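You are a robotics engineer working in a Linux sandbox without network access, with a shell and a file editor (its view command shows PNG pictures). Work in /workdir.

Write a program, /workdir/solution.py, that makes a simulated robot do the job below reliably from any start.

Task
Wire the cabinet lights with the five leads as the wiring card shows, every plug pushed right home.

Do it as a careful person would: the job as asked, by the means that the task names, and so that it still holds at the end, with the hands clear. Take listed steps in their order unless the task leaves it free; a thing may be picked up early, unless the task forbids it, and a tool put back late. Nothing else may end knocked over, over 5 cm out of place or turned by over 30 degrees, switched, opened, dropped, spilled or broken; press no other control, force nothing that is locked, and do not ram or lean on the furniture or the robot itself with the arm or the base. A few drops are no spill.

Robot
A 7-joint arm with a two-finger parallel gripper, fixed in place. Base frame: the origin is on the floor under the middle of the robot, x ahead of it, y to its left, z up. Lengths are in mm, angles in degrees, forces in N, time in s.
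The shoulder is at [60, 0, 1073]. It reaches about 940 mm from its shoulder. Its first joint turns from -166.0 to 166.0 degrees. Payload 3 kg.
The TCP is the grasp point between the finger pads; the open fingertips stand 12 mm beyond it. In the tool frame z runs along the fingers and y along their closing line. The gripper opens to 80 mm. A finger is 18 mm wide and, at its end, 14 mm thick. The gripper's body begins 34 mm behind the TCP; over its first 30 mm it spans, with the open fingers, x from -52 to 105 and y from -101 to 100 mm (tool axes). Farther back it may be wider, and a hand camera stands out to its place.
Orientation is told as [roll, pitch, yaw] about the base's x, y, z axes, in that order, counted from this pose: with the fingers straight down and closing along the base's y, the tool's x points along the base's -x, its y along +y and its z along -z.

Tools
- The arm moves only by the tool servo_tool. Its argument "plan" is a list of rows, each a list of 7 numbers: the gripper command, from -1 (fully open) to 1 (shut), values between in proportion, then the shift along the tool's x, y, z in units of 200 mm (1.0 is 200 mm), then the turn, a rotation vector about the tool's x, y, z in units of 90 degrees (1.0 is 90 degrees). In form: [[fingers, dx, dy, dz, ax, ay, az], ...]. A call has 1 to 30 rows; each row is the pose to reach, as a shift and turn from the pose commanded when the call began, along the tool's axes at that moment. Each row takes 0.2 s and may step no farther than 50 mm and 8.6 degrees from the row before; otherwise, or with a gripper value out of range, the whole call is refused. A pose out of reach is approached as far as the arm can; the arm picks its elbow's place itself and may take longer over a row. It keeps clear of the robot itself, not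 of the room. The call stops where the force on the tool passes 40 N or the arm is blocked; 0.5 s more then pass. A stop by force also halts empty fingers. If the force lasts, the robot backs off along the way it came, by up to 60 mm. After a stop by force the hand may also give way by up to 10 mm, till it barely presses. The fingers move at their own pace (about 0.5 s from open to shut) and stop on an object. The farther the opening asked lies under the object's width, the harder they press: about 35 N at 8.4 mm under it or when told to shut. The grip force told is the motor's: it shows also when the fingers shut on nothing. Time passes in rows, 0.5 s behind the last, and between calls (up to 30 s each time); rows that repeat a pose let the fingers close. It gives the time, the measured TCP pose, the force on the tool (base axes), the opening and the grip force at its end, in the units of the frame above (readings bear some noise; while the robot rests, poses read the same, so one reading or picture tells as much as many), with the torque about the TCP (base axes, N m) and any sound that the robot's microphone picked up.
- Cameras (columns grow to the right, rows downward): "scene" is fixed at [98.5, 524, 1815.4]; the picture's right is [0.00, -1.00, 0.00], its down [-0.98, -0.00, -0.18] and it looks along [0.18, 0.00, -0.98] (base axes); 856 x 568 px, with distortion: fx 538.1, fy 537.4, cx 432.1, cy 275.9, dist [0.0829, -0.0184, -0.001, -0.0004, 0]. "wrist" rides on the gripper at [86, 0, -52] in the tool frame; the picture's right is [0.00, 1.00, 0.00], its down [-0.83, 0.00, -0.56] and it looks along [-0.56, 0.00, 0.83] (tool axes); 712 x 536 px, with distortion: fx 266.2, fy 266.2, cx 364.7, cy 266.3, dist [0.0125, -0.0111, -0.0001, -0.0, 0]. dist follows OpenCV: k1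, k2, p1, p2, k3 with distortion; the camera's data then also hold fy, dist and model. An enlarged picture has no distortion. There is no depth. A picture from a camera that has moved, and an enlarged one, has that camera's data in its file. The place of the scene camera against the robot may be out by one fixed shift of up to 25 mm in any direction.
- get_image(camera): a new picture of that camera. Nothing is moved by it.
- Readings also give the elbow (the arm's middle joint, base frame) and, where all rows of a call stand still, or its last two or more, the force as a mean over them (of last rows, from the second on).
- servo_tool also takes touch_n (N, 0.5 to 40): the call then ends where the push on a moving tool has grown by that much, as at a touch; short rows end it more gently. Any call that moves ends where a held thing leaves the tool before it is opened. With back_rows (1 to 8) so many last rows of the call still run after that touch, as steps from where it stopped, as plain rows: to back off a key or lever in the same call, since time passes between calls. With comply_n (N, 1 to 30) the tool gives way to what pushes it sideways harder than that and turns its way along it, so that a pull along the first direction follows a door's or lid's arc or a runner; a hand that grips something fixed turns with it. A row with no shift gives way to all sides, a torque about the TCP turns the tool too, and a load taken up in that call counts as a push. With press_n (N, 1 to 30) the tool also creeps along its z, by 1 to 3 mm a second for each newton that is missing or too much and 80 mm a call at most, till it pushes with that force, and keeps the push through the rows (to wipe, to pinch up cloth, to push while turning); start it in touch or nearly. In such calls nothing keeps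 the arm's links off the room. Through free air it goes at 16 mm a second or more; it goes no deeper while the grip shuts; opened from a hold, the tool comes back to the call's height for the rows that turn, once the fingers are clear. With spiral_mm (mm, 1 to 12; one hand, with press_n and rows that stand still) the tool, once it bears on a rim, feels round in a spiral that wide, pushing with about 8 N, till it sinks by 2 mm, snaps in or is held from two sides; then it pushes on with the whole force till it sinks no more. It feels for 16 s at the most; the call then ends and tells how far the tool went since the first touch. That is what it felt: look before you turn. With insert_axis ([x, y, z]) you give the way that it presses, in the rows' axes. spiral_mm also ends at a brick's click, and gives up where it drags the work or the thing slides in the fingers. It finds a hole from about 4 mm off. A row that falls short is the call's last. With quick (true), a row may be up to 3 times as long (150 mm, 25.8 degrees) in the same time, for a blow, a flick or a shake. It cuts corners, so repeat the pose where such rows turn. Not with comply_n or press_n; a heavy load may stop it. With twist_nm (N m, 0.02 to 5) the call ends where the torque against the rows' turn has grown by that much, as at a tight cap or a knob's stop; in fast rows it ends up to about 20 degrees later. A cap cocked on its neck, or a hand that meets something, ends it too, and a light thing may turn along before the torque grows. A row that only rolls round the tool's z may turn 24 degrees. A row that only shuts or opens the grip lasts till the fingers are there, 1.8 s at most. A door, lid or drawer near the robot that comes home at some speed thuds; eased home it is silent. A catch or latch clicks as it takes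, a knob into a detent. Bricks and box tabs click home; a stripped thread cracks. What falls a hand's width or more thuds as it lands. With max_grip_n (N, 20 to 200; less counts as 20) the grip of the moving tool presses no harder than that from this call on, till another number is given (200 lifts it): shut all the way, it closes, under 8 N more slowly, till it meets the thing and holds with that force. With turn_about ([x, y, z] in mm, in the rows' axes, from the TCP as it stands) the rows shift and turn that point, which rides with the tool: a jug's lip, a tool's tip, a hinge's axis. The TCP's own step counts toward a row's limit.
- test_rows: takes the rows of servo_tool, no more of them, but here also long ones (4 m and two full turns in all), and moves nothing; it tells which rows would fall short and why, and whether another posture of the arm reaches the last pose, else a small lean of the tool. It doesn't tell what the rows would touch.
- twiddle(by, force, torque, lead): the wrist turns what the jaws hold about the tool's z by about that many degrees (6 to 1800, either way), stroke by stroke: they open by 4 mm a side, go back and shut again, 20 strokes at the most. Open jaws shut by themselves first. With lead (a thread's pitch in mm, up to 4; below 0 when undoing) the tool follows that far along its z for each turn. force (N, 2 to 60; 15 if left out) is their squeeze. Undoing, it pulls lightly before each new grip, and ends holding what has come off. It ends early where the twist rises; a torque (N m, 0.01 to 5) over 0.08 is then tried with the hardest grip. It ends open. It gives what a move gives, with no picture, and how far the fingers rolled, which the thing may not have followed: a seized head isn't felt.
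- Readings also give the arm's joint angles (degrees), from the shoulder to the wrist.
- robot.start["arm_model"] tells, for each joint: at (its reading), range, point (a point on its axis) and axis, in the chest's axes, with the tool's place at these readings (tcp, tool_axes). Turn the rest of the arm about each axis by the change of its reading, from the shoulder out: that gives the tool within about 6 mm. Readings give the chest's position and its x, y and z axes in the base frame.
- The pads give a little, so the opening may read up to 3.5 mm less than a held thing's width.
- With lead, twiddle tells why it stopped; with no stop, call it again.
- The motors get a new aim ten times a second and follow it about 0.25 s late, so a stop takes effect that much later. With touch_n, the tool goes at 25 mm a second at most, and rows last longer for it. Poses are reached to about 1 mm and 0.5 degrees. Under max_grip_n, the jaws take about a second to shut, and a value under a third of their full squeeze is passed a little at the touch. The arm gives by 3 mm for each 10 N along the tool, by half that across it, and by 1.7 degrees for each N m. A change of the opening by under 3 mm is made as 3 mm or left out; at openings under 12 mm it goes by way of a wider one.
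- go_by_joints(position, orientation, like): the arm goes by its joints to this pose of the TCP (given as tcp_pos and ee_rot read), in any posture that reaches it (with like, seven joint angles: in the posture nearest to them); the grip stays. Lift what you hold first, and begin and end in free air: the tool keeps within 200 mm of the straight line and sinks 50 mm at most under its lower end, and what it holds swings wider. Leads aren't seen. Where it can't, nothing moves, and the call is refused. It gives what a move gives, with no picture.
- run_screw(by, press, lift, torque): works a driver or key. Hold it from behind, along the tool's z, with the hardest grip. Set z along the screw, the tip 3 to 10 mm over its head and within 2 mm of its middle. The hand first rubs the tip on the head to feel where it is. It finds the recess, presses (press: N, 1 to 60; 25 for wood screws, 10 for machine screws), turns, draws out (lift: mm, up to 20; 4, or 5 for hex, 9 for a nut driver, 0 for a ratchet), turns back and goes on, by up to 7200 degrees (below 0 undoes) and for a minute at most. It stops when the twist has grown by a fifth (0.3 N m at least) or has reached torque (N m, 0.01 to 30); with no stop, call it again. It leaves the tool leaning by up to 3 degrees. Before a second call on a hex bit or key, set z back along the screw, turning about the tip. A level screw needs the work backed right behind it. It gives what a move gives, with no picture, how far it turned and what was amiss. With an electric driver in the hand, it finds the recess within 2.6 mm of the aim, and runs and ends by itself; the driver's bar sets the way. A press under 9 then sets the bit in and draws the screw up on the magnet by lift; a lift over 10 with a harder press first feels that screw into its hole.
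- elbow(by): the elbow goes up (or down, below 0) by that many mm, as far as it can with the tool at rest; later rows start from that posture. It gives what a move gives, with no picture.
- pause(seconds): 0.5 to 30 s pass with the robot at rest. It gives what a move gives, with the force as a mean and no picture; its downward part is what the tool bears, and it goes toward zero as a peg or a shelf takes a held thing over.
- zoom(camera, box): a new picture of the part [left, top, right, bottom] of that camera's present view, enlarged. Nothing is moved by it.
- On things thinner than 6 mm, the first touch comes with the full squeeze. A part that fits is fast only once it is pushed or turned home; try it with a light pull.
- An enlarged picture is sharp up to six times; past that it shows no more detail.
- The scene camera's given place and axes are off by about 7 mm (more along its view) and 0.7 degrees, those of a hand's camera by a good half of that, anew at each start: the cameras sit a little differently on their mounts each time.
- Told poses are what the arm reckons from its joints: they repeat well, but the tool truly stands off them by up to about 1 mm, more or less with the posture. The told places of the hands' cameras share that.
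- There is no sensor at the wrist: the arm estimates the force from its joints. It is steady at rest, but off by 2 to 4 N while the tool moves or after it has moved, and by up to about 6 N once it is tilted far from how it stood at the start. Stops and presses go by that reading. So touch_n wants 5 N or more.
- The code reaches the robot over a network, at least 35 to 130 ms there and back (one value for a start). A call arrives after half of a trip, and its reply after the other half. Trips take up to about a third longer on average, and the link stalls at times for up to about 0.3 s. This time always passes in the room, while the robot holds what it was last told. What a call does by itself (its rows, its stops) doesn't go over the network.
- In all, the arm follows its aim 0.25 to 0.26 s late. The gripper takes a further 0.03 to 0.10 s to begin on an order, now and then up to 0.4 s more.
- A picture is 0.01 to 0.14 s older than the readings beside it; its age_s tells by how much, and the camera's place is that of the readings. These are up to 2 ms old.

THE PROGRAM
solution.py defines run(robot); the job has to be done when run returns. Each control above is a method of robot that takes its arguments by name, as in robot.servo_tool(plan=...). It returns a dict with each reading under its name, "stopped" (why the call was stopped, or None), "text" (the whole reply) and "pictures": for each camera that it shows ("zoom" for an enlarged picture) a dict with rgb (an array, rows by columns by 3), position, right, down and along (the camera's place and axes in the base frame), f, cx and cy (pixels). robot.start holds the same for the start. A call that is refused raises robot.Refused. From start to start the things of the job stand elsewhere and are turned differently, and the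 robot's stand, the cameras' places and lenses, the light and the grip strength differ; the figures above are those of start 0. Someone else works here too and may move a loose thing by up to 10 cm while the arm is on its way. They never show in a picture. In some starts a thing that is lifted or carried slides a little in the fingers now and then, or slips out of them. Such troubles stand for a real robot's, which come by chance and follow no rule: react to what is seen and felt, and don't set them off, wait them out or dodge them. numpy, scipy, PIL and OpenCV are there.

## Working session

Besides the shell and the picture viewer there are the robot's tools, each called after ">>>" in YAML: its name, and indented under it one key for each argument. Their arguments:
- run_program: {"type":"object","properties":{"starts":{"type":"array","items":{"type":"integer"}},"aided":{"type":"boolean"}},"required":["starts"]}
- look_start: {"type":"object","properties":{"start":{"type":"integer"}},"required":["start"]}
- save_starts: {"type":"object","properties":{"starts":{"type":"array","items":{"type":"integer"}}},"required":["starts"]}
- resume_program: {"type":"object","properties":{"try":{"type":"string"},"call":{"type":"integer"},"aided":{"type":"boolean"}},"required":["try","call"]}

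Start 0 reads:
clock: 0.0
tcp_pos: [13.0, 496.4, 1069.4]
ee_rot: [0.1, 0.1, 0.0]
wrist_force: [0.0, 0.0, 0.0]
moment: [0.0, 0.0, 0.0]
gripper_width: 80.1
finger_force: 0.0
joint angles: [53.3, -10.8, 40.5, 128.2, 8.1, 60.3, 89.2]
elbow: [18.1, 33.9, 1395.1]
chest position: [0.0, -0.0, 1072.9]
chest axes: [[1.0, 0.0, 0.0], [0.0, 1.0, 0.0], [0.0, 0.0, 1.0]]
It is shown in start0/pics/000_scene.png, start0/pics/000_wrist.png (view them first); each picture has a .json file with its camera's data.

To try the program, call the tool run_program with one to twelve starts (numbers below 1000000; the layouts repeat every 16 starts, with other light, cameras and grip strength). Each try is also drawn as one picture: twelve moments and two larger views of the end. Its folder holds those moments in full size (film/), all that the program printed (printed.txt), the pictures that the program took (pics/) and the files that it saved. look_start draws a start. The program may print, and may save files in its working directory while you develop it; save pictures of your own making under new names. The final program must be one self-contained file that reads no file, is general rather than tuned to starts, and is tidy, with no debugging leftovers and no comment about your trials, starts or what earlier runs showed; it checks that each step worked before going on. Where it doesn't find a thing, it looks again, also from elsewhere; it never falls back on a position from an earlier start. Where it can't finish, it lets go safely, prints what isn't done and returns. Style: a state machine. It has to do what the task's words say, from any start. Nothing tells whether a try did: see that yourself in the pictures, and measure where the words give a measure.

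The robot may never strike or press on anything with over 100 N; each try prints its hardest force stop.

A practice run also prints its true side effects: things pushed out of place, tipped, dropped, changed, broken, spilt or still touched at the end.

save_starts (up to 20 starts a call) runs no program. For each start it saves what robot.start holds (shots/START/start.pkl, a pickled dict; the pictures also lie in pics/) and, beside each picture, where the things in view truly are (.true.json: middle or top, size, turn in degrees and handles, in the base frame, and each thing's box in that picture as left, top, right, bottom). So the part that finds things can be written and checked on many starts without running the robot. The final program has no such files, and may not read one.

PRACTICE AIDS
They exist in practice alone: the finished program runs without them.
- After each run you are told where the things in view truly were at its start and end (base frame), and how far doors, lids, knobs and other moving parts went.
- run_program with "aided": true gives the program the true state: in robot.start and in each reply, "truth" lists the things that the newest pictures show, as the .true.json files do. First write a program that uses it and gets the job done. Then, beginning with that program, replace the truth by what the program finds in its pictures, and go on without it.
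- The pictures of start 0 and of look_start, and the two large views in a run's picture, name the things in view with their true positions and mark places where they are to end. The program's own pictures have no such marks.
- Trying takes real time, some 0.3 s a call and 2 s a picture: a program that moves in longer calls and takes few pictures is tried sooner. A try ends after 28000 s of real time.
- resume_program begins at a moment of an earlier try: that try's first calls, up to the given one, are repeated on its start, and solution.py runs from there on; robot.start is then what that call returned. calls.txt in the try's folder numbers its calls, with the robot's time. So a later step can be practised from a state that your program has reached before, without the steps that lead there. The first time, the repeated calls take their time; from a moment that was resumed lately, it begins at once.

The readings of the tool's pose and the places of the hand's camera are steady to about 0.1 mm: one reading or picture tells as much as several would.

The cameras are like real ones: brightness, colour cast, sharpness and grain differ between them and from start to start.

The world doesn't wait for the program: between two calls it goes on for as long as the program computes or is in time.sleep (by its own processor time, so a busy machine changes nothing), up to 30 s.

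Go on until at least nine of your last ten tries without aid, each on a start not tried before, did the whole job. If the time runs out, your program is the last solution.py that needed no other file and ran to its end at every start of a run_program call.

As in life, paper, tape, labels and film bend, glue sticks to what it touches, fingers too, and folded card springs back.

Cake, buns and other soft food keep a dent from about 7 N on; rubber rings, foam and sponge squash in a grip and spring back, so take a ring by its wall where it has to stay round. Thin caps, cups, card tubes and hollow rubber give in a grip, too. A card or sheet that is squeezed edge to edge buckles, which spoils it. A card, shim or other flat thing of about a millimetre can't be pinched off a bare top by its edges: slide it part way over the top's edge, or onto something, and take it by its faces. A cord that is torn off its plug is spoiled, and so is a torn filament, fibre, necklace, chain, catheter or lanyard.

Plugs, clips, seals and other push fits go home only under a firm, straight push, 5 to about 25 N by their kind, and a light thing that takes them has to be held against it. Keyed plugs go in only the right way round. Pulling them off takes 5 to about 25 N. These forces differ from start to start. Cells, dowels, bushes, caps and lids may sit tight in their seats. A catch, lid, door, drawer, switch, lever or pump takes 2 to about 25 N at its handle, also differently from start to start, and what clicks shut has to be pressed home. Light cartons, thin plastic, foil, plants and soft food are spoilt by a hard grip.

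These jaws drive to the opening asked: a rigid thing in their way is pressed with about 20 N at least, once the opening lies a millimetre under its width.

```bash
cd /workdir; ls -laR . | head -50; cat start0/pics/*.json; nproc; free -g; python3 -c "import cv2, scipy, numpy; print(cv2.__version__, scipy.__version__, numpy.__version__)"
```

```text
.:
total 16
drwxr-xr-x  4 agent agent 4096 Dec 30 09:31 .
drwxr-xr-x 22 root  root  4096 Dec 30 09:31 ..
drwxr-xr-x  2 agent agent 4096 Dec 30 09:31 pics
drwxr-xr-x  3 agent agent 4096 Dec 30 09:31 start0

./pics:
total 8
drwxr-xr-x 2 agent agent 4096 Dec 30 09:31 .
drwxr-xr-x 4 agent agent 4096 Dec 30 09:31 ..

./start0:
total 12
drwxr-xr-x 3 agent agent 4096 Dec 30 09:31 .
drwxr-xr-x 4 agent agent 4096 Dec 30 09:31 ..
drwxr-xr-x 2 agent agent 4096 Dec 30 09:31 pics

./start0/pics:
total 1312
drwxr-xr-x 2 agent agent   4096 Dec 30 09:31 .
drwxr-xr-x 3 agent agent   4096 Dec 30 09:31 ..
-rw-r--r-- 1 agent agent    271 Jan  1  1970 000_scene.json
-rw-r--r-- 1 agent agent 725423 Jan  1  1970 000_scene.png
-rw-r--r-- 1 agent agent    268 Jan  1  1970 000_wrist.json
-rw-r--r-- 1 agent agent 595068 Jan  1  1970 000_wrist.png
{"position": [98.5, 524.0, 1815.4], "right": [0.0011, -1.0, 0.0], "down": [-0.9833, -0.0011, -0.1822], "along": [0.1822, 0.0002, -0.9833], "f": 538.1, "cx": 432.1, "cy": 275.9, "fy": 537.4, "dist": [0.0829, -0.0184, -0.001, -0.0004, 0], "model": "radial", "age_s": 0.117}{"position": [-72.1, 495.6, 1121.5], "right": [-0.0003, 1.0, 0.0001], "down": [0.828, 0.0002, 0.5607], "along": [0.5607, 0.0002, -0.828], "f": 266.2, "cx": 364.7, "cy": 266.3, "fy": 266.2, "dist": [0.0125, -0.0111, -0.0001, -0.0, 0], "model": "radial", "age_s": 0.106}2
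               total        used        free      shared  buff/cache   available
Mem:               3           0           3           0           0           3
Swap:              0           0           0
4.12.0 1.16.1 2.3.5
```

View /workdir/start0/pics/000_scene.png

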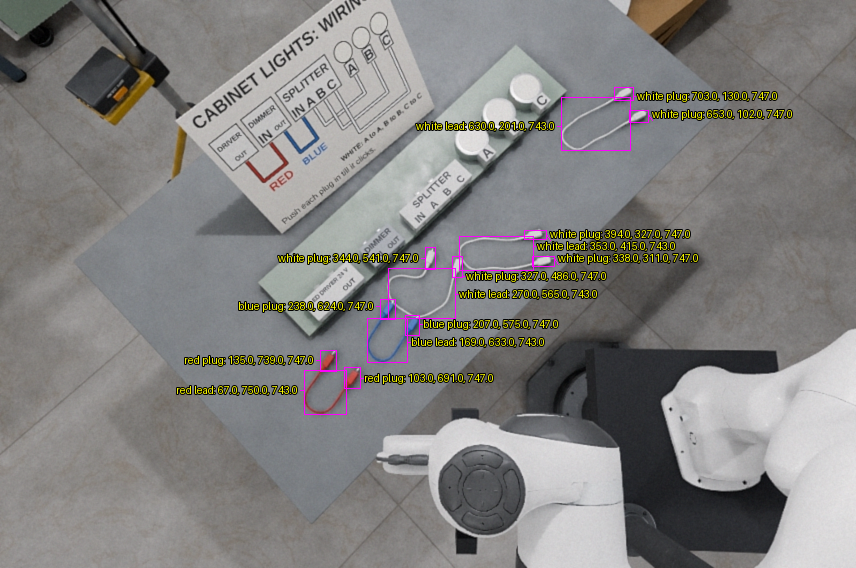

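View /workdir/start0/pics/000_wrist.png

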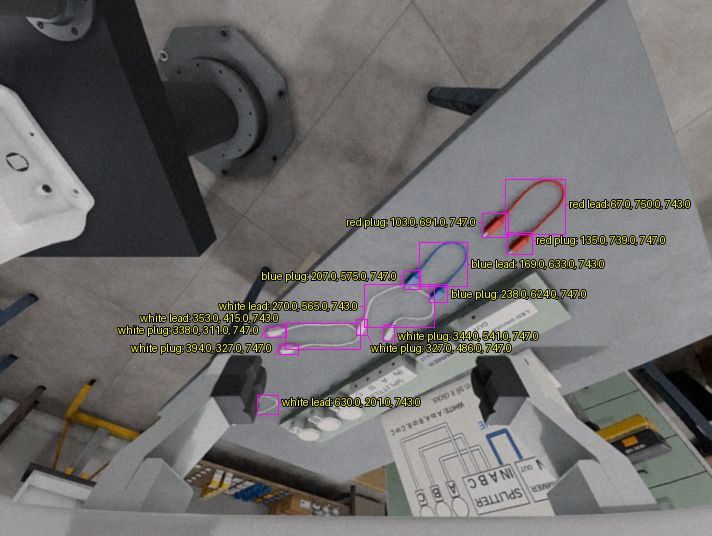

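>>> save_starts:
  starts: [0,1,2,3,4,5,6,7,8,9,10,11,12,13,14,15]

```text
shots/0: start.pkl, pics/000_scene.true.json, pics/000_wrist.true.json
shots/1: start.pkl, pics/000_scene.true.json, pics/000_wrist.true.json
shots/2: start.pkl, pics/000_scene.true.json, pics/000_wrist.true.json
shots/3: start.pkl, pics/000_scene.true.json, pics/000_wrist.true.json
shots/4: start.pkl, pics/000_scene.true.json, pics/000_wrist.true.json
shots/5: start.pkl, pics/000_scene.true.json, pics/000_wrist.true.json
shots/6: start.pkl, pics/000_scene.true.json, pics/000_wrist.true.json
shots/7: start.pkl, pics/000_scene.true.json, pics/000_wrist.true.json
shots/8: start.pkl, pics/000_scene.true.json, pics/000_wrist.true.json
shots/9: start.pkl, pics/000_scene.true.json, pics/000_wrist.true.json
shots/10: start.pkl, pics/000_scene.true.json, pics/000_wrist.true.json
shots/11: start.pkl, pics/000_scene.true.json, pics/000_wrist.true.json
shots/12: start.pkl, pics/000_scene.true.json, pics/000_wrist.true.json
shots/13: start.pkl, pics/000_scene.true.json, pics/000_wrist.true.json
shots/14: start.pkl, pics/000_scene.true.json, pics/000_wrist.true.json
shots/15: start.pkl, pics/000_scene.true.json, pics/000_wrist.true.json
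```

>>> look_start:
  start: 1

```text
clock: 0.0
tcp_pos: [295.0, 359.7, 1011.0]
ee_rot: [0.0, 0.0, 0.0]
wrist_force: [0.0, 0.0, 0.0]
moment: [0.0, 0.0, 0.0]
gripper_width: 79.9
finger_force: 0.2
joint angles: [56.1, -15.8, 0.7, 145.4, 0.3, 50.4, 56.7]
elbow: [55.0, -5.0, 1400.0]
chest position: [0.0, 0.2, 1073.0]
chest axes: [[1.0, 0.0, 0.0], [0.0, 1.0, 0.0], [0.0, 0.0, 1.0]]
pictures: runs/002_start1/pics/000_scene.png, runs/002_start1/pics/000_wrist.png
```

```bash
cd /workdir; ls -R shots/0 runs; cat shots/0/pics/000_scene.true.json; echo; python3 -c "
import pickle
s=pickle.load(open('shots/0/start.pkl','rb'))
for k,v in s.items():
    if k=='pictures':
        for c,p in v.items(): print(c,{a:(b if a!='rgb' else b.shape) for a,b in p.items()})
    else: print(k,v)
"
```

```text
runs:
002_start1

runs/002_start1:
pics

runs/002_start1/pics:
000_scene.json
000_scene.png
000_wrist.json
000_wrist.png

shots/0:
pics
start.pkl

shots/0/pics:
000_scene.json
000_scene.png
000_scene.true.json
000_wrist.json
000_wrist.png
000_wrist.true.json
{"time_s": 0.0, "things": [{"name": "red lead", "centre": [67.0, 750.0, 743.0], "corners": [[37.0, 746.0, 742.0], [86.0, 702.0, 747.0], [118.0, 751.0, 747.0], [59.0, 781.0, 742.0]], "top_z": 747.0, "box": [304, 370, 346, 414]}, {"name": "red plug", "centre": [135.0, 739.0, 747.0], "size": [14.0, 14.0, 46.0], "yaw": -124.0, "tilt": 90, "foot_top_z": [740.0, 754.0], "box": [320, 350, 336, 371]}, {"name": "red plug", "centre": [103.0, 691.0, 747.0], "size": [14.0, 14.0, 46.0], "yaw": -124.0, "tilt": 90, "foot_top_z": [740.0, 754.0], "box": [344, 367, 360, 388]}, {"name": "blue lead", "centre": [169.0, 633.0, 743.0], "corners": [[136.0, 627.0, 742.0], [190.0, 586.0, 747.0], [221.0, 635.0, 747.0], [161.0, 663.0, 742.0]], "top_z": 747.0,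 "box": [367, 318, 407, 362]}, {"name": "blue plug", "centre": [238.0, 624.0, 747.0], "size": [14.0, 14.0, 46.0], "yaw": -122.0, "tilt": 90, "foot_top_z": [740.0, 754.0], "box": [380, 299, 395, 319]}, {"name": "blue plug", "centre": [207.0, 575.0, 747.0], "size": [14.0, 14.0, 46.0], "yaw": -122.0, "tilt": 90, "foot_top_z": [740.0, 754.0], "box": [405, 315, 419, 335]}, {"name": "white lead", "centre": [270.0, 565.0, 743.0], "corners": [[231.0, 539.0, 742.0], [307.0, 492.0, 747.0], [303.0, 616.0, 742.0], [261.0, 621.0, 742.0]], "top_z": 747.0, "box": [388, 268, 455, 318]}, {"name": "white plug", "centre": [344.0, 541.0, 747.0], "size": [14.0, 14.0, 46.0], "yaw": -108.0, "tilt": 90, "foot_top_z": [740.0, 754.0], "box": [425, 247, 435, 269]}, {"name": "white plug", "centre": [327.0, 486.0, 747.0], "size": [14.0, 14.0, 46.0], "yaw": -108.0, "tilt": 90, "foot_top_z": [740.0, 754.0], "box": [452, 256, 462, 277]}, {"name": "white lead", "centre": [353.0, 415.0, 743.0], "corners": [[332.0, 331.0, 747.0], [388.0, 347.0, 747.0], [371.0, 474.0, 742.0], [326.0, 463.0, 742.0]], "top_z": 747.0, "box": [459, 236, 533, 270]}, {"name": "white plug", "centre": [394.0, 327.0, 747.0], "size": [14.0, 14.0, 46.0], "yaw": -164.0, "tilt": 90, "foot_top_z": [740.0, 754.0], "box": [524, 230, 546, 239]}, {"name": "white plug", "centre": [338.0, 311.0, 747.0], "size": [14.0, 14.0, 46.0], "yaw": -164.0, "tilt": 90, "foot_top_z": [740.0, 754.0], "box": [532, 256, 554, 266]}, {"name": "white lead", "centre": [630.0, 201.0, 743.0], "corners": [[643.0, 120.0, 747.0], [693.0, 148.0, 747.0], [616.0, 262.0, 742.0], [583.0, 238.0, 742.0]], "top_z": 747.0, "box": [561, 97, 630, 150]}, {"name": "white plug", "centre": [703.0, 130.0, 747.0], "size": [14.0, 14.0, 46.0], "yaw": -151.0, "tilt": 90, "foot_top_z": [740.0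, 754.0], "box": [614, 87, 633, 100]}, {"name": "white plug", "centre": [653.0, 102.0, 747.0], "size": [14.0, 14.0, 46.0], "yaw": -151.0, "tilt": 90, "foot_top_z": [740.0, 754.0], "box": [629, 110, 648, 122]}]}
stopped None
text clock: 0.0
tcp_pos: [13.0, 496.4, 1069.4]
ee_rot: [0.1, 0.1, 0.0]
wrist_force: [0.0, 0.0, 0.0]
moment: [0.0, 0.0, 0.0]
gripper_width: 80.1
finger_force: 0.0
joint angles: [53.3, -10.8, 40.5, 128.2, 8.1, 60.3, 89.2]
elbow: [18.1, 33.9, 1395.1]
chest position: [0.0, -0.0, 1072.9]
chest axes: [[1.0, 0.0, 0.0], [0.0, 1.0, 0.0], [0.0, 0.0, 1.0]]
clock 0.0
tcp_pos [13.0, 496.4, 1069.4]
ee_rot [0.1, 0.1, 0.0]
wrist_force [0.0, 0.0, 0.0]
moment [0.0, 0.0, 0.0]
gripper_width 80.1
finger_force 0.0
joint angles [53.3, -10.8, 40.5, 128.2, 8.1, 60.3, 89.2]
elbow [18.1, 33.9, 1395.1]
chest position [0.0, -0.0, 1072.9]
chest axes [[1.0, 0.0, 0.0], [0.0, 1.0, 0.0], [0.0, 0.0, 1.0]]
scene {'position': array([  98.5,  524. , 1815.4]), 'right': array([ 0.0011, -1.    ,  0.    ]), 'down': array([-0.9833, -0.0011, -0.1822]), 'along': array([ 1.822e-01,  2.000e-04, -9.833e-01]), 'f': 538.1, 'cx': 432.1, 'cy': 275.9, 'fy': 537.4, 'dist': array([ 0.0829, -0.0184, -0.001 , -0.0004,  0.    ]), 'model': 'radial', 'age_s': 0.117, 'rgb': (568, 856, 3)}
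wrist {'position': array([ -72.1,  495.6, 1121.5]), 'right': array([-3.e-04,  1.e+00,  1.e-04]), 'down': array([8.280e-01, 2.000e-04, 5.607e-01]), 'along': array([ 5.607e-01,  2.000e-04, -8.280e-01]), 'f': 266.2, 'cx': 364.7, 'cy': 266.3, 'fy': 266.2, 'dist': array([ 0.0125, -0.0111, -0.0001, -0.    ,  0.    ]), 'model': 'radial', 'age_s': 0.106, 'rgb': (536, 712, 3)}
arm_model {'at': [53.29, -10.84, 40.45, 128.17, 8.13, 60.3, 89.16], 'range': [[-164.0, 164.0], [-99.0, 99.0], [-164.0, 164.0], [6.0, 174.0], [-164.0, 164.0], [-33.0, 179.0], [-209.0, 119.0]], 'point': [[60.0, 0.0, 0.0], [60.0, 0.0, 0.0], [24.5, -47.6, 310.4], [18.4, 33.8, 322.2], [11.9, 408.1, 203.3], [11.9, 408.1, 203.3], [13.1, 496.2, 96.4]], 'axis': [[0.0, 0.0, 1.0], [-0.8017, 0.5978, 0.0], [-0.1124, -0.1508, 0.9822], [-0.9909, -0.056, -0.122], [0.0118, 0.8691, -0.4944], [-0.9999, 0.0141, 0.0009], [-0.0009, 0.0011, -1.0]], 'slides': [False, False, False, False, False, False, False], 'tcp': [13.0, 496.3, -3.6], 'tool_axes': [[-1.0, -0.0006, 0.0009], [-0.0006, 1.0, 0.0011], [-0.0009, 0.0011, -1.0]]}
```

View /workdir/runs/002_start1/pics/000_scene.png

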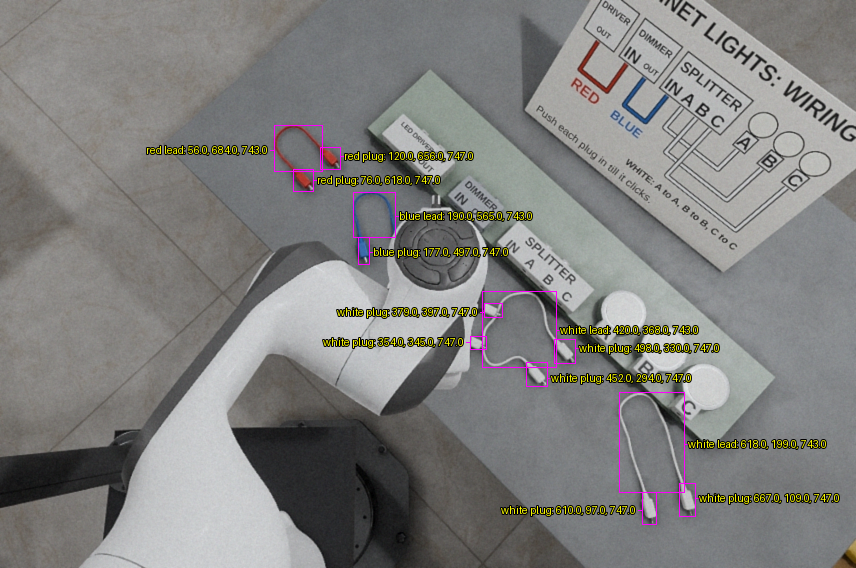

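```bash
cd /workdir; mkdir -p dev; cat > dev/sheet.py <<'E'
import cv2, numpy as np, sys
def sheet(paths,out,cols=2,scale=1.0):
    ims=[cv2.imread(p) for p in paths]
    h=max(i.shape[0] for i in ims); w=max(i.shape[1] for i in ims)
    rows=(len(ims)+cols-1)//cols
    S=np.zeros((rows*h,cols*w,3),np.uint8)
    for k,i in enumerate(ims):
        i=i.copy(); cv2.putText(i,paths[k][-34:],(5,15),0,0.5,(0,255,255),1)
        S[k//cols*h:k//cols*h+i.shape[0],k%cols*w:k%cols*w+i.shape[1]]=i
    cv2.imwrite(out,cv2.resize(S,None,fx=scale,fy=scale,interpolation=cv2.INTER_AREA))
if __name__=='__main__':
    sheet(sys.argv[4:],sys.argv[1],int(sys.argv[2]),float(sys.argv[3]))
E
python3 dev/sheet.py dev/a.png 3 0.75 shots/{2,3,4,5,6,7}/pics/000_scene.png
python3 dev/sheet.py dev/b.png 3 0.75 shots/{8,9,10,11,12,13,14,15}/pics/000_scene.png
python3 -c "
import pickle,json,numpy as np
for i in range(16):
    s=pickle.load(open(f'shots/{i}/start.pkl','rb'))
    p=s['pictures']['scene']; w=s['pictures']['wrist']
    print(i,s['tcp_pos'],s['ee_rot'],s['chest position'],p['position'],p['along'],p['f'],p['rgb'].shape,w['f'],w['rgb'].shape, s['joint angles'])
    t=json.load(open(f'shots/{i}/pics/000_scene.true.json'))
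    print('   ',[(x['name'][0],x['centre'],x.get('yaw')) for x in t['things'] if 'plug' in x['name']], set(x['name'] for x in t['things']))
"
```

```text
0 [13.0, 496.4, 1069.4] [0.1, 0.1, 0.0] [0.0, -0.0, 1072.9] [  98.5  524.  1815.4] [ 1.822e-01  2.000e-04 -9.833e-01] 538.1 (568, 856, 3) 266.2 (536, 712, 3) [53.3, -10.8, 40.5, 128.2, 8.1, 60.3, 89.2]
    [('r', [135.0, 739.0, 747.0], -124.0), ('r', [103.0, 691.0, 747.0], -124.0), ('b', [238.0, 624.0, 747.0], -122.0), ('b', [207.0, 575.0, 747.0], -122.0), ('w', [344.0, 541.0, 747.0], -108.0), ('w', [327.0, 486.0, 747.0], -108.0), ('w', [394.0, 327.0, 747.0], -164.0), ('w', [338.0, 311.0, 747.0], -164.0), ('w', [703.0, 130.0, 747.0], -151.0), ('w', [653.0, 102.0, 747.0], -151.0)] {'white lead', 'red lead', 'blue lead', 'white plug', 'blue plug', 'red plug'}
1 [295.0, 359.7, 1011.0] [0.0, 0.0, 0.0] [0.0, 0.2, 1073.0] [ 309.8  229.4 1807.3] [ 0.004   0.1982 -0.9802] 662.1 (568, 856, 3) 266.2 (536, 712, 3) [56.1, -15.8, 0.7, 145.4, 0.3, 50.4, 56.7]
    [('r', [120.0, 656.0, 747.0], -138.0), ('r', [76.0, 618.0, 747.0], -138.0), ('b', [233.0, 511.0, 747.0], -167.0), ('b', [177.0, 497.0, 747.0], -167.0), ('w', [379.0, 397.0, 747.0], -116.0), ('w', [354.0, 345.0, 747.0], -116.0), ('w', [498.0, 330.0, 747.0], -141.0), ('w', [452.0, 294.0, 747.0], -141.0), ('w', [667.0, 109.0, 747.0], -168.0), ('w', [610.0, 97.0, 747.0], -168.0)] {'white lead', 'red lead', 'blue lead', 'white plug', 'blue plug', 'red plug'}
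2 [418.9, 67.5, 1070.6] [0.0, 0.0, 0.0] [0.1, -0.1, 1073.0] [ 225.9  275.  1769. ] [ 0.0775  0.2309 -0.9699] 728.0 (568, 856, 3) 266.2 (536, 712, 3) [10.3, -32.7, 0.3, 150.4, 0.2, 62.3, 10.5]
    [('r', [143.0, 748.0, 747.0], -139.0), ('r', [100.0, 710.0, 747.0], -138.0), ('b', [262.0, 630.0, 747.0], -159.0), ('b', [208.0, 609.0, 747.0], -159.0), ('w', [363.0, 537.0, 747.0], -120.0), ('w', [334.0, 487.0, 747.0], -120.0), ('w', [462.0, 299.0, 747.0], -128.0), ('w', [426.0, 254.0, 747.0], -128.0), ('w', [658.0, 207.0, 747.0], -164.0), ('w', [602.0, 192.0, 747.0], -164.0)] {'white lead', 'red lead', 'blue lead', 'white plug', 'blue plug', 'red plug'}
3 [431.9, 221.2, 1067.7] [0.0, 0.0, 0.0] [0.0, 0.0, 1073.1] [  21.   288.4 2132.6] [ 0.2682  0.0684 -0.9609] 767.3 (568, 856, 3) 266.2 (536, 712, 3) [28.9, -19.6, 1.7, 140.0, 0.7, 59.5, 30.2]
    [('r', [140.0, 506.0, 747.0], -126.0), ('r', [107.0, 458.0, 747.0], -125.0), ('b', [253.0, 511.0, 747.0], -145.0), ('b', [205.0, 478.0, 747.0], -145.0), ('w', [393.0, 379.0, 747.0], -141.0), ('w', [348.0, 343.0, 747.0], -141.0), ('w', [554.0, 248.0, 747.0], -152.0), ('w', [503.0, 221.0, 747.0], -152.0), ('w', [780.0, 95.0, 747.0], -97.0), ('w', [773.0, 37.0, 747.0], -97.0)] {'white lead', 'red lead', 'blue lead', 'white plug', 'blue plug', 'red plug'}
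4 [56.0, 390.7, 1108.9] [0.2, 0.1, 0.0] [0.0, -0.2, 1073.0] [ 300.3  331.9 1858.5] [ 0.0543  0.2047 -0.9773] 703.1 (568, 856, 3) 266.2 (536, 712, 3) [71.1, -30.9, 17.1, 142.1, 9.5, 67.8, 82.3]
    [('r', [105.0, 751.0, 747.0], -129.0), ('r', [69.0, 706.0, 747.0], -129.0), ('b', [273.0, 569.0, 747.0], -112.0), ('b', [252.0, 515.0, 747.0], -112.0), ('w', [403.0, 525.0, 747.0], -148.0), ('w', [354.0, 495.0, 747.0], -148.0), ('w', [443.0, 389.0, 747.0], -105.0), ('w', [428.0, 333.0, 747.0], -105.0), ('w', [822.0, 292.0, 747.0], -155.0), ('w', [769.0, 268.0, 747.0], -155.0)] {'white lead', 'red lead', 'blue lead', 'white plug', 'blue plug', 'red plug'}
5 [68.5, 450.3, 1019.1] [0.0, 0.0, 0.0] [-0.2, 0.0, 1073.0] [ 405.   155.2 1807.9] [ 0.0614  0.3728 -0.9259] 728.3 (568, 856, 3) 266.2 (536, 712, 3) [64.3, -14.1, 24.2, 141.1, 7.3, 52.0, 83.3]
    [('r', [160.0, 759.0, 747.0], -126.0), ('r', [126.0, 712.0, 747.0], -126.0), ('b', [250.0, 556.0, 747.0], -127.0), ('b', [215.0, 509.0, 747.0], -127.0), ('w', [381.0, 605.0, 747.0], -123.0), ('w', [349.0, 556.0, 747.0], -123.0), ('w', [465.0, 411.0, 747.0], -96.0), ('w', [458.0, 354.0, 747.0], -96.0), ('w', [799.0, 218.0, 747.0], -168.0), ('w', [742.0, 206.0, 747.0], -168.0)] {'white lead', 'red lead', 'blue lead', 'white plug', 'blue plug', 'red plug'}
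6 [458.5, 25.0, 1072.9] [0.0, 0.0, 0.0] [-0.1, 0.0, 1073.1] [-167.4  560.3 1584.5] [ 0.5568 -0.1767 -0.8116] 605.2 (568, 856, 3) 266.2 (536, 712, 3) [2.9, -26.1, 0.7, 145.0, 0.4, 61.2, 3.3]
    [('r', [186.0, 645.0, 747.0], -115.0), ('r', [162.0, 592.0, 747.0], -115.0), ('b', [319.0, 467.0, 747.0], -135.0), ('b', [278.0, 425.0, 747.0], -135.0), ('w', [435.0, 414.0, 747.0], -149.0), ('w', [385.0, 384.0, 747.0], -149.0), ('w', [485.0, 303.0, 747.0], -117.0), ('w', [459.0, 251.0, 747.0], -117.0), ('w', [710.0, 62.0, 747.0], -123.0), ('w', [679.0, 13.0, 747.0], -123.0)] {'white lead', 'red lead', 'blue lead', 'white plug', 'blue plug', 'red plug'}
7 [342.5, 344.1, 1091.8] [0.0, 0.0, 0.0] [0.2, -0.1, 1073.1] [ 766.  -262.8 1452. ] [-0.3252  0.614  -0.7192] 591.0 (568, 856, 3) 266.2 (536, 712, 3) [50.3, -18.6, 0.3, 135.5, 0.1, 63.1, 50.6]
    [('r', [128.0, 552.0, 747.0], -121.0), ('r', [98.0, 502.0, 747.0], -121.0), ('b', [220.0, 358.0, 747.0], -130.0), ('b', [183.0, 313.0, 747.0], -130.0), ('w', [374.0, 381.0, 747.0], -161.0), ('w', [319.0, 362.0, 747.0], -161.0), ('w', [503.0, 172.0, 747.0], -155.0), ('w', [450.0, 147.0, 747.0], -155.0), ('w', [578.0, 32.0, 747.0], -103.0), ('w', [564.0, -25.0, 747.0], -103.0)] {'white lead', 'red lead', 'blue lead', 'white plug', 'blue plug', 'red plug'}
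8 [364.4, 320.0, 1091.3] [0.0, -0.1, 0.0] [-0.1, -0.1, 1073.0] [ 131.   467.8 1807.5] [ 0.2017  0.0236 -0.9792] 518.6 (568, 856, 3) 266.2 (536, 712, 3) [46.4, -19.2, 0.1, 136.1, 0.0, 63.0, 46.5]
    [('r', [151.0, 633.0, 747.0], -139.0), ('r', [107.0, 595.0, 747.0], -139.0), ('b', [314.0, 457.0, 747.0], -133.0), ('b', [274.0, 415.0, 747.0], -133.0), ('w', [414.0, 435.0, 747.0], -141.0), ('w', [369.0, 398.0, 747.0], -141.0), ('w', [554.0, 290.0, 747.0], -103.0), ('w', [541.0, 233.0, 747.0], -103.0), ('w', [793.0, 197.0, 747.0], -103.0), ('w', [780.0, 141.0, 747.0], -103.0)] {'white lead', 'red lead', 'blue lead', 'white plug', 'blue plug', 'red plug'}
9 [121.2, 379.8, 1013.4] [0.0, 0.0, -0.1] [-0.1, 0.0, 1073.0] [ 348.2  235.2 1856. ] [ 0.0345  0.2144 -0.9761] 701.4 (568, 856, 3) 266.2 (536, 712, 3) [78.7, -24.4, 2.1, 152.8, 1.1, 51.5, 80.0]
    [('r', [147.0, 605.0, 747.0], -133.0), ('r', [107.0, 562.0, 747.0], -133.0), ('b', [319.0, 464.0, 747.0], -139.0), ('b', [276.0, 425.0, 747.0], -139.0), ('w', [419.0, 475.0, 747.0], -134.0), ('w', [379.0, 433.0, 747.0], -134.0), ('w', [572.0, 285.0, 747.0], -106.0), ('w', [556.0, 230.0, 747.0], -106.0), ('w', [855.0, 194.0, 747.0], -168.0), ('w', [798.0, 182.0, 747.0], -168.0)] {'white lead', 'red lead', 'blue lead', 'white plug', 'blue plug', 'red plug'}
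10 [160.6, 460.6, 1078.0] [0.0, 0.0, 0.0] [0.1, 0.1, 1072.9] [ 346.5  345.9 1809.5] [ 0.1028  0.1407 -0.9847] 741.7 (568, 856, 3) 266.2 (536, 712, 3) [77.3, -13.2, 0.4, 132.3, 0.1, 61.0, 77.6]
    [('r', [268.0, 725.0, 747.0], -155.0), ('r', [216.0, 700.0, 747.0], -155.0), ('b', [325.0, 477.0, 747.0], -127.0), ('b', [289.0, 431.0, 747.0], -127.0), ('w', [475.0, 496.0, 747.0], -149.0), ('w', [425.0, 466.0, 747.0], -149.0), ('w', [602.0, 302.0, 747.0], -169.0), ('w', [545.0, 291.0, 747.0], -169.0), ('w', [769.0, 212.0, 747.0], -125.0), ('w', [735.0, 164.0, 747.0], -125.0)] {'white lead', 'red lead', 'blue lead', 'white plug', 'blue plug', 'red plug'}
11 [422.1, 192.8, 1045.1] [0.0, 0.0, 0.1] [0.1, 0.0, 1073.0] [ 134.8  419.2 1810.6] [ 0.1516  0.0777 -0.9854] 595.2 (568, 856, 3) 266.2 (536, 712, 3) [27.6, -22.2, 0.4, 146.0, 0.2, 56.2, 27.8]
    [('r', [50.0, 636.0, 747.0], -103.0), ('r', [38.0, 580.0, 747.0], -103.0), ('b', [234.0, 464.0, 747.0], -112.0), ('b', [213.0, 410.0, 747.0], -112.0), ('w', [344.0, 463.0, 747.0], -135.0), ('w', [302.0, 422.0, 747.0], -135.0), ('w', [477.0, 295.0, 747.0], -122.0), ('w', [447.0, 245.0, 747.0], -122.0), ('w', [550.0, 140.0, 747.0], -105.0), ('w', [535.0, 84.0, 747.0], -105.0)] {'white lead', 'red lead', 'blue lead', 'white plug', 'blue plug', 'red plug'}
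12 [27.9, 454.0, 1093.8] [-0.1, 0.1, 0.0] [-0.0, 0.0, 1073.0] [ 119.6  360.7 1768.3] [ 0.2508  0.1354 -0.9585] 734.1 (568, 856, 3) 266.2 (536, 712, 3) [59.7, -20.0, 31.6, 133.3, 11.5, 64.5, 84.7]
    [('r', [138.0, 541.0, 747.0], -127.0), ('r', [103.0, 494.0, 747.0], -127.0), ('b', [258.0, 584.0, 747.0], -141.0), ('b', [213.0, 548.0, 747.0], -141.0), ('w', [390.0, 429.0, 747.0], -112.0), ('w', [369.0, 375.0, 747.0], -112.0), ('w', [517.0, 286.0, 747.0], -164.0), ('w', [461.0, 270.0, 747.0], -164.0), ('w', [567.0, 150.0, 747.0], -161.0), ('w', [512.0, 132.0, 747.0], -161.0)] {'white lead', 'red lead', 'blue lead', 'white plug', 'blue plug', 'red plug'}
13 [225.1, 460.8, 1015.9] [0.0, 0.0, 0.0] [-0.1, 0.1, 1073.0] [ 198.4  372.9 1798.9] [ 0.2473  0.1798 -0.9521] 698.3 (568, 856, 3) 266.2 (536, 712, 3) [68.8, -6.0, 1.5, 134.3, 0.2, 51.7, 70.1]
    [('r', [256.0, 749.0, 747.0], -155.0), ('r', [204.0, 724.0, 747.0], -155.0), ('b', [357.0, 684.0, 747.0], -108.0), ('b', [339.0, 629.0, 747.0], -108.0), ('w', [484.0, 560.0, 747.0], -114.0), ('w', [461.0, 507.0, 747.0], -114.0), ('w', [602.0, 359.0, 747.0], -163.0), ('w', [547.0, 342.0, 747.0], -163.0), ('w', [888.0, 281.0, 747.0], -156.0), ('w', [835.0, 257.0, 747.0], -156.0)] {'white lead', 'red lead', 'blue lead', 'white plug', 'blue plug', 'red plug'}
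14 [139.9, 436.8, 1058.5] [0.1, 0.0, -0.1] [-0.0, 0.0, 1073.1] [ 146.1  395.3 1777.1] [ 0.1884  0.0773 -0.979 ] 531.6 (568, 856, 3) 266.2 (536, 712, 3) [78.3, -17.0, 1.2, 139.0, 0.5, 57.9, 79.3]
    [('r', [134.0, 617.0, 747.0], -115.0), ('r', [109.0, 565.0, 747.0], -115.0), ('b', [240.0, 580.0, 747.0], -150.0), ('b', [190.0, 550.0, 747.0], -149.0), ('w', [387.0, 393.0, 747.0], -132.0), ('w', [348.0, 351.0, 747.0], -132.0), ('w', [513.0, 240.0, 747.0], -146.0), ('w', [465.0, 208.0, 747.0], -146.0), ('w', [588.0, 146.0, 747.0], -171.0), ('w', [530.0, 137.0, 747.0], -171.0)] {'white lead', 'red lead', 'blue lead', 'white plug', 'blue plug', 'red plug'}
15 [195.0, 399.0, 1032.5] [0.0, 0.0, 0.0] [0.0, 0.1, 1072.9] [ 445.3  101.8 1752.6] [-0.0368  0.3216 -0.9462] 556.7 (568, 856, 3) 266.2 (536, 712, 3) [69.9, -19.2, 1.4, 145.2, 0.6, 54.0, 70.8]
    [('r', [128.0, 546.0, 747.0], -118.0), ('r', [100.0, 494.0, 747.0], -118.0), ('b', [313.0, 483.0, 747.0], -139.0), ('b', [269.0, 445.0, 747.0], -139.0), ('w', [417.0, 394.0, 747.0], -128.0), ('w', [381.0, 348.0, 747.0], -128.0), ('w', [439.0, 206.0, 747.0], -143.0), ('w', [392.0, 172.0, 747.0], -143.0), ('w', [539.0, 108.0, 747.0], -122.0), ('w', [508.0, 59.0, 747.0], -122.0)] {'white lead', 'red lead', 'blue lead', 'white plug', 'blue plug', 'red plug'}
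```

View /workdir/dev/a.png

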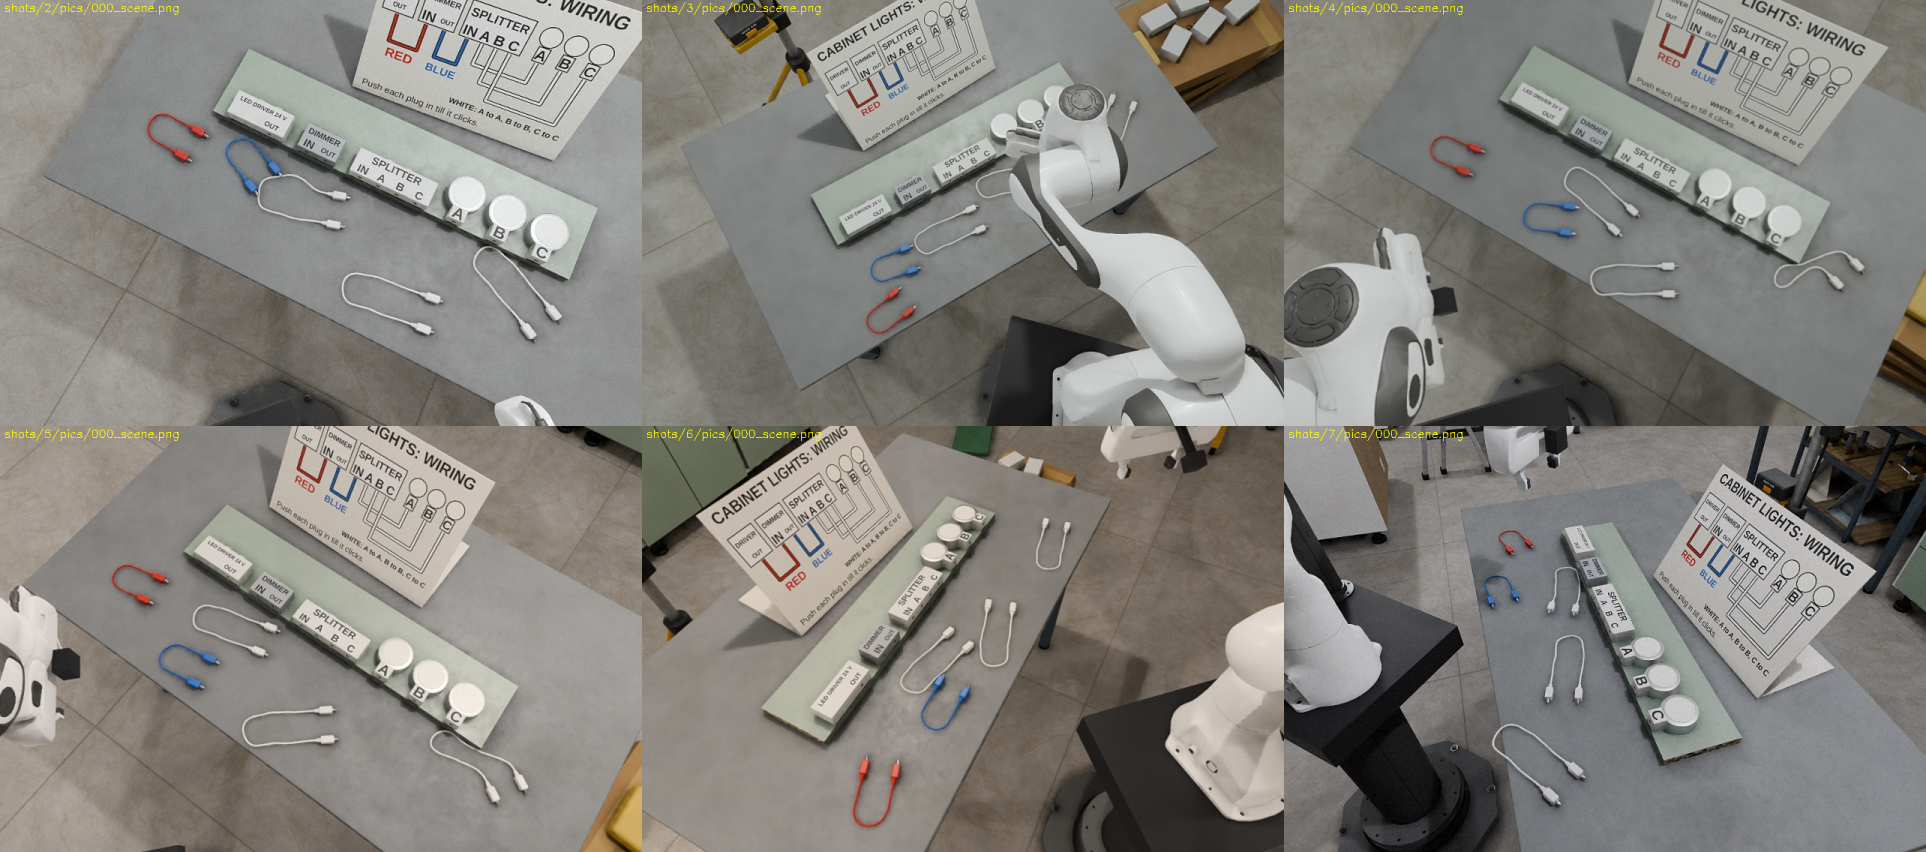

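View /workdir/dev/b.png

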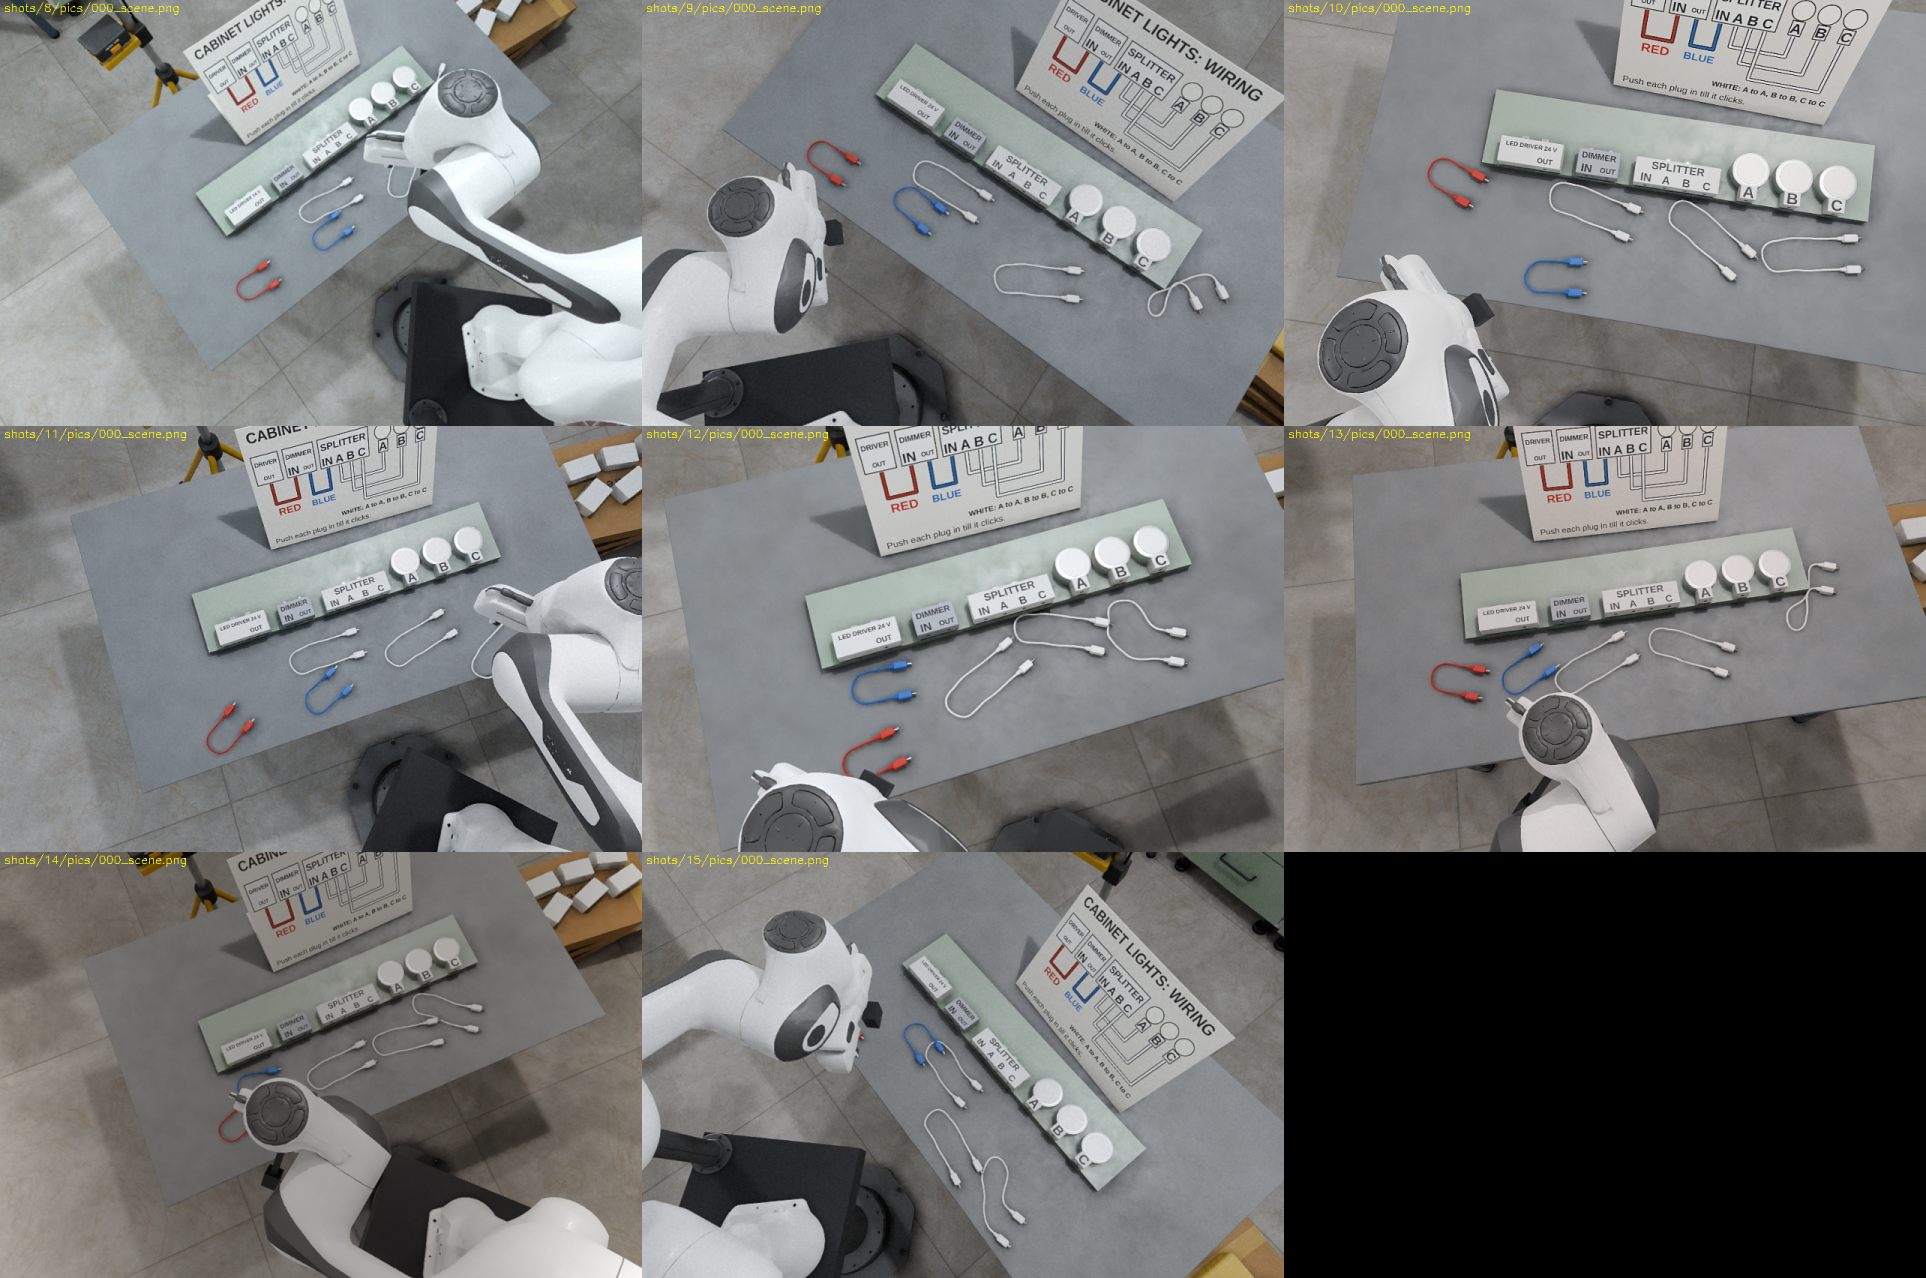

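```bash
cd /workdir; cat > dev/base.py <<'E'
import math
import numpy as np
import cv2
from scipy.spatial.transform import Rotation as Rot

R0 = np.diag([-1.0, 1.0, -1.0])

def tool_rot(rpy):
    return Rot.from_euler('xyz', rpy, degrees=True).as_matrix() @ R0

def rpy_of(R):
    return Rot.from_matrix(R @ R0).as_euler('xyz', degrees=True)

class Cam:
    def __init__(self, pic):
        self.rgb = pic.get('rgb')
        self.p = np.array(pic['position'], float)
        M = np.array([pic['right'], pic['down'], pic['along']], float)
        u, _, vt = np.linalg.svd(M)
        self.R = u @ vt
        self.K = np.array([[pic['f'], 0, pic['cx']], [0, pic.get('fy', pic['f']), pic['cy']], [0, 0, 1.0]])
        self.d = np.array(pic.get('dist', [0] * 5) if pic.get('dist') is not None else [0]*5, float)
    def project(self, P):
        P = np.asarray(P, float)
        c = (P - self.p) @ self.R.T
        x = c[..., 0] / c[..., 2]; y = c[..., 1] / c[..., 2]
        k1, k2, p1, p2, k3 = self.d
        r2 = x * x + y * y
        g = 1 + r2 * (k1 + r2 * (k2 + r2 * k3))
        xd = x * g + 2 * p1 * x * y + p2 * (r2 + 2 * x * x)
        yd = y * g + p1 * (r2 + 2 * y * y) + 2 * p2 * x * y
        return np.stack([self.K[0, 0] * xd + self.K[0, 2], self.K[1, 1] * yd + self.K[1, 2]], -1)
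    def rays(self, uv):
        uv = np.asarray(uv, float)
        n = cv2.undistortPoints(uv.reshape(-1, 1, 2), self.K, self.d).reshape(-1, 2)
        return (np.c_[n, np.ones(len(n))] @ self.R).reshape(uv.shape[:-1] + (3,))
    def on_plane(self, uv, z):
        r = self.rays(uv)
        return self.p + r * ((z - self.p[2]) / r[..., 2])[..., None]

class Arm:
    def __init__(self, robot):
        self.robot = robot
        self.last = robot.start
        self.p = np.array(robot.start['tcp_pos'], float)
        self.R = tool_rot(robot.start['ee_rot'])
        self.g = -1.0
    def move(self, p=None, R=None, g=None, step=40.0, turn=8.0, hold=0, **kw):
        p = self.p if p is None else np.array(p, float)
        R = self.R if R is None else R
        g = self.g if g is None else g
        while True:
            d = self.R.T @ (p - self.p)
            w = Rot.from_matrix(self.R.T @ R).as_rotvec(degrees=True)
            n = max(1, math.ceil(np.linalg.norm(d) / step), math.ceil(np.linalg.norm(w) / turn))
            m = min(n, 30 - hold)
            rows = [[g, *(d * k / n / 200), *(w * k / n / 90)] for k in range(1, m + 1)]
            if m == n: rows += [rows[-1]] * hold
            r = self.robot.servo_tool(plan=[[float(v) for v in x] for x in rows], **kw)
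            self.last = r; self.g = g
            if r['stopped']:
                self.p = np.array(r['tcp_pos'], float); self.R = tool_rot(r['ee_rot'])
                return r
            self.p = self.p + self.R @ d * m / n
            self.R = self.R @ Rot.from_rotvec(w * m / n, degrees=True).as_matrix()
            if m == n: return r
E
cat > dev/t1.py <<'E'
import sys; sys.path.insert(0,'/workdir/dev')
from base import *
import pickle
s=pickle.load(open('/workdir/shots/0/start.pkl','rb'))
c=Cam(s['pictures']['scene'])
P=c.on_plane(np.array([(259,286), (311,336), (566,94), (516,44)],float),758)
print(P, np.linalg.norm(np.diff(np.r_[P,P[:1]],axis=0),axis=1))
d=P[2]-P[1]; print(np.degrees(np.arctan2(d[1],d[0])))
E
python3 dev/t1.py
```

```text
[[273.62895434 865.99279153 758.        ]
 [174.86426501 759.98888155 758.        ]
 [683.62953665 243.31679433 758.        ]
 [798.12976244 345.71424267 758.        ]] [144.88372161 725.11526487 153.60839538 738.77660094]
-45.441780456148464
```

```bash
cd /workdir; ls dev; cat dev/base.py > solution.py; cat >> solution.py <<'E'

def run(robot):
    a = Arm(robot)
    yaw = 44.6
    n = np.array([math.cos(math.radians(yaw)), math.sin(math.radians(yaw)), 0]); u = np.array([n[1], -n[0], 0])
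    O = np.array([175, 760, 0.0])
    R = tool_rot([0, 0, yaw])
    r = a.move(O + u * 100 - n * 60 + [0, 0, 950], R)
    print(r['text']); print({k: v for k, v in r.items() if k not in ('pictures','text')}, list(r['pictures']))
    for s in (100, 230, 360, 500, 640):
        r = a.move(O + u * s - n * 50 + [0, 0, 830], R)
        print(r['tcp_pos'], r['joint angles'], r['clock'])
        r = robot.get_image(camera='wrist')
        r = robot.zoom(camera='wrist', box=[245, 150, 485, 330])
        print({k: (v if k != 'rgb' else v.shape) for k, v in r['pictures']['zoom'].items()})
    print(r['text'])
    r = a.move([119, 715, 900], tool_rot([0, 0, -34]))
    r = a.move([119, 715, 800], tool_rot([0, 0, -34]))
    r = robot.get_image(camera='wrist')
    r = robot.zoom(camera='wrist', box=[245, 200, 485, 380])
    r = robot.zoom(camera='scene', box=[290, 330, 390, 420])
    r = a.move([119, 715, 1000], tool_rot([0, 0, -34]))
E
```

```text
a.png
b.png
base.py
sheet.py
t1.py
```

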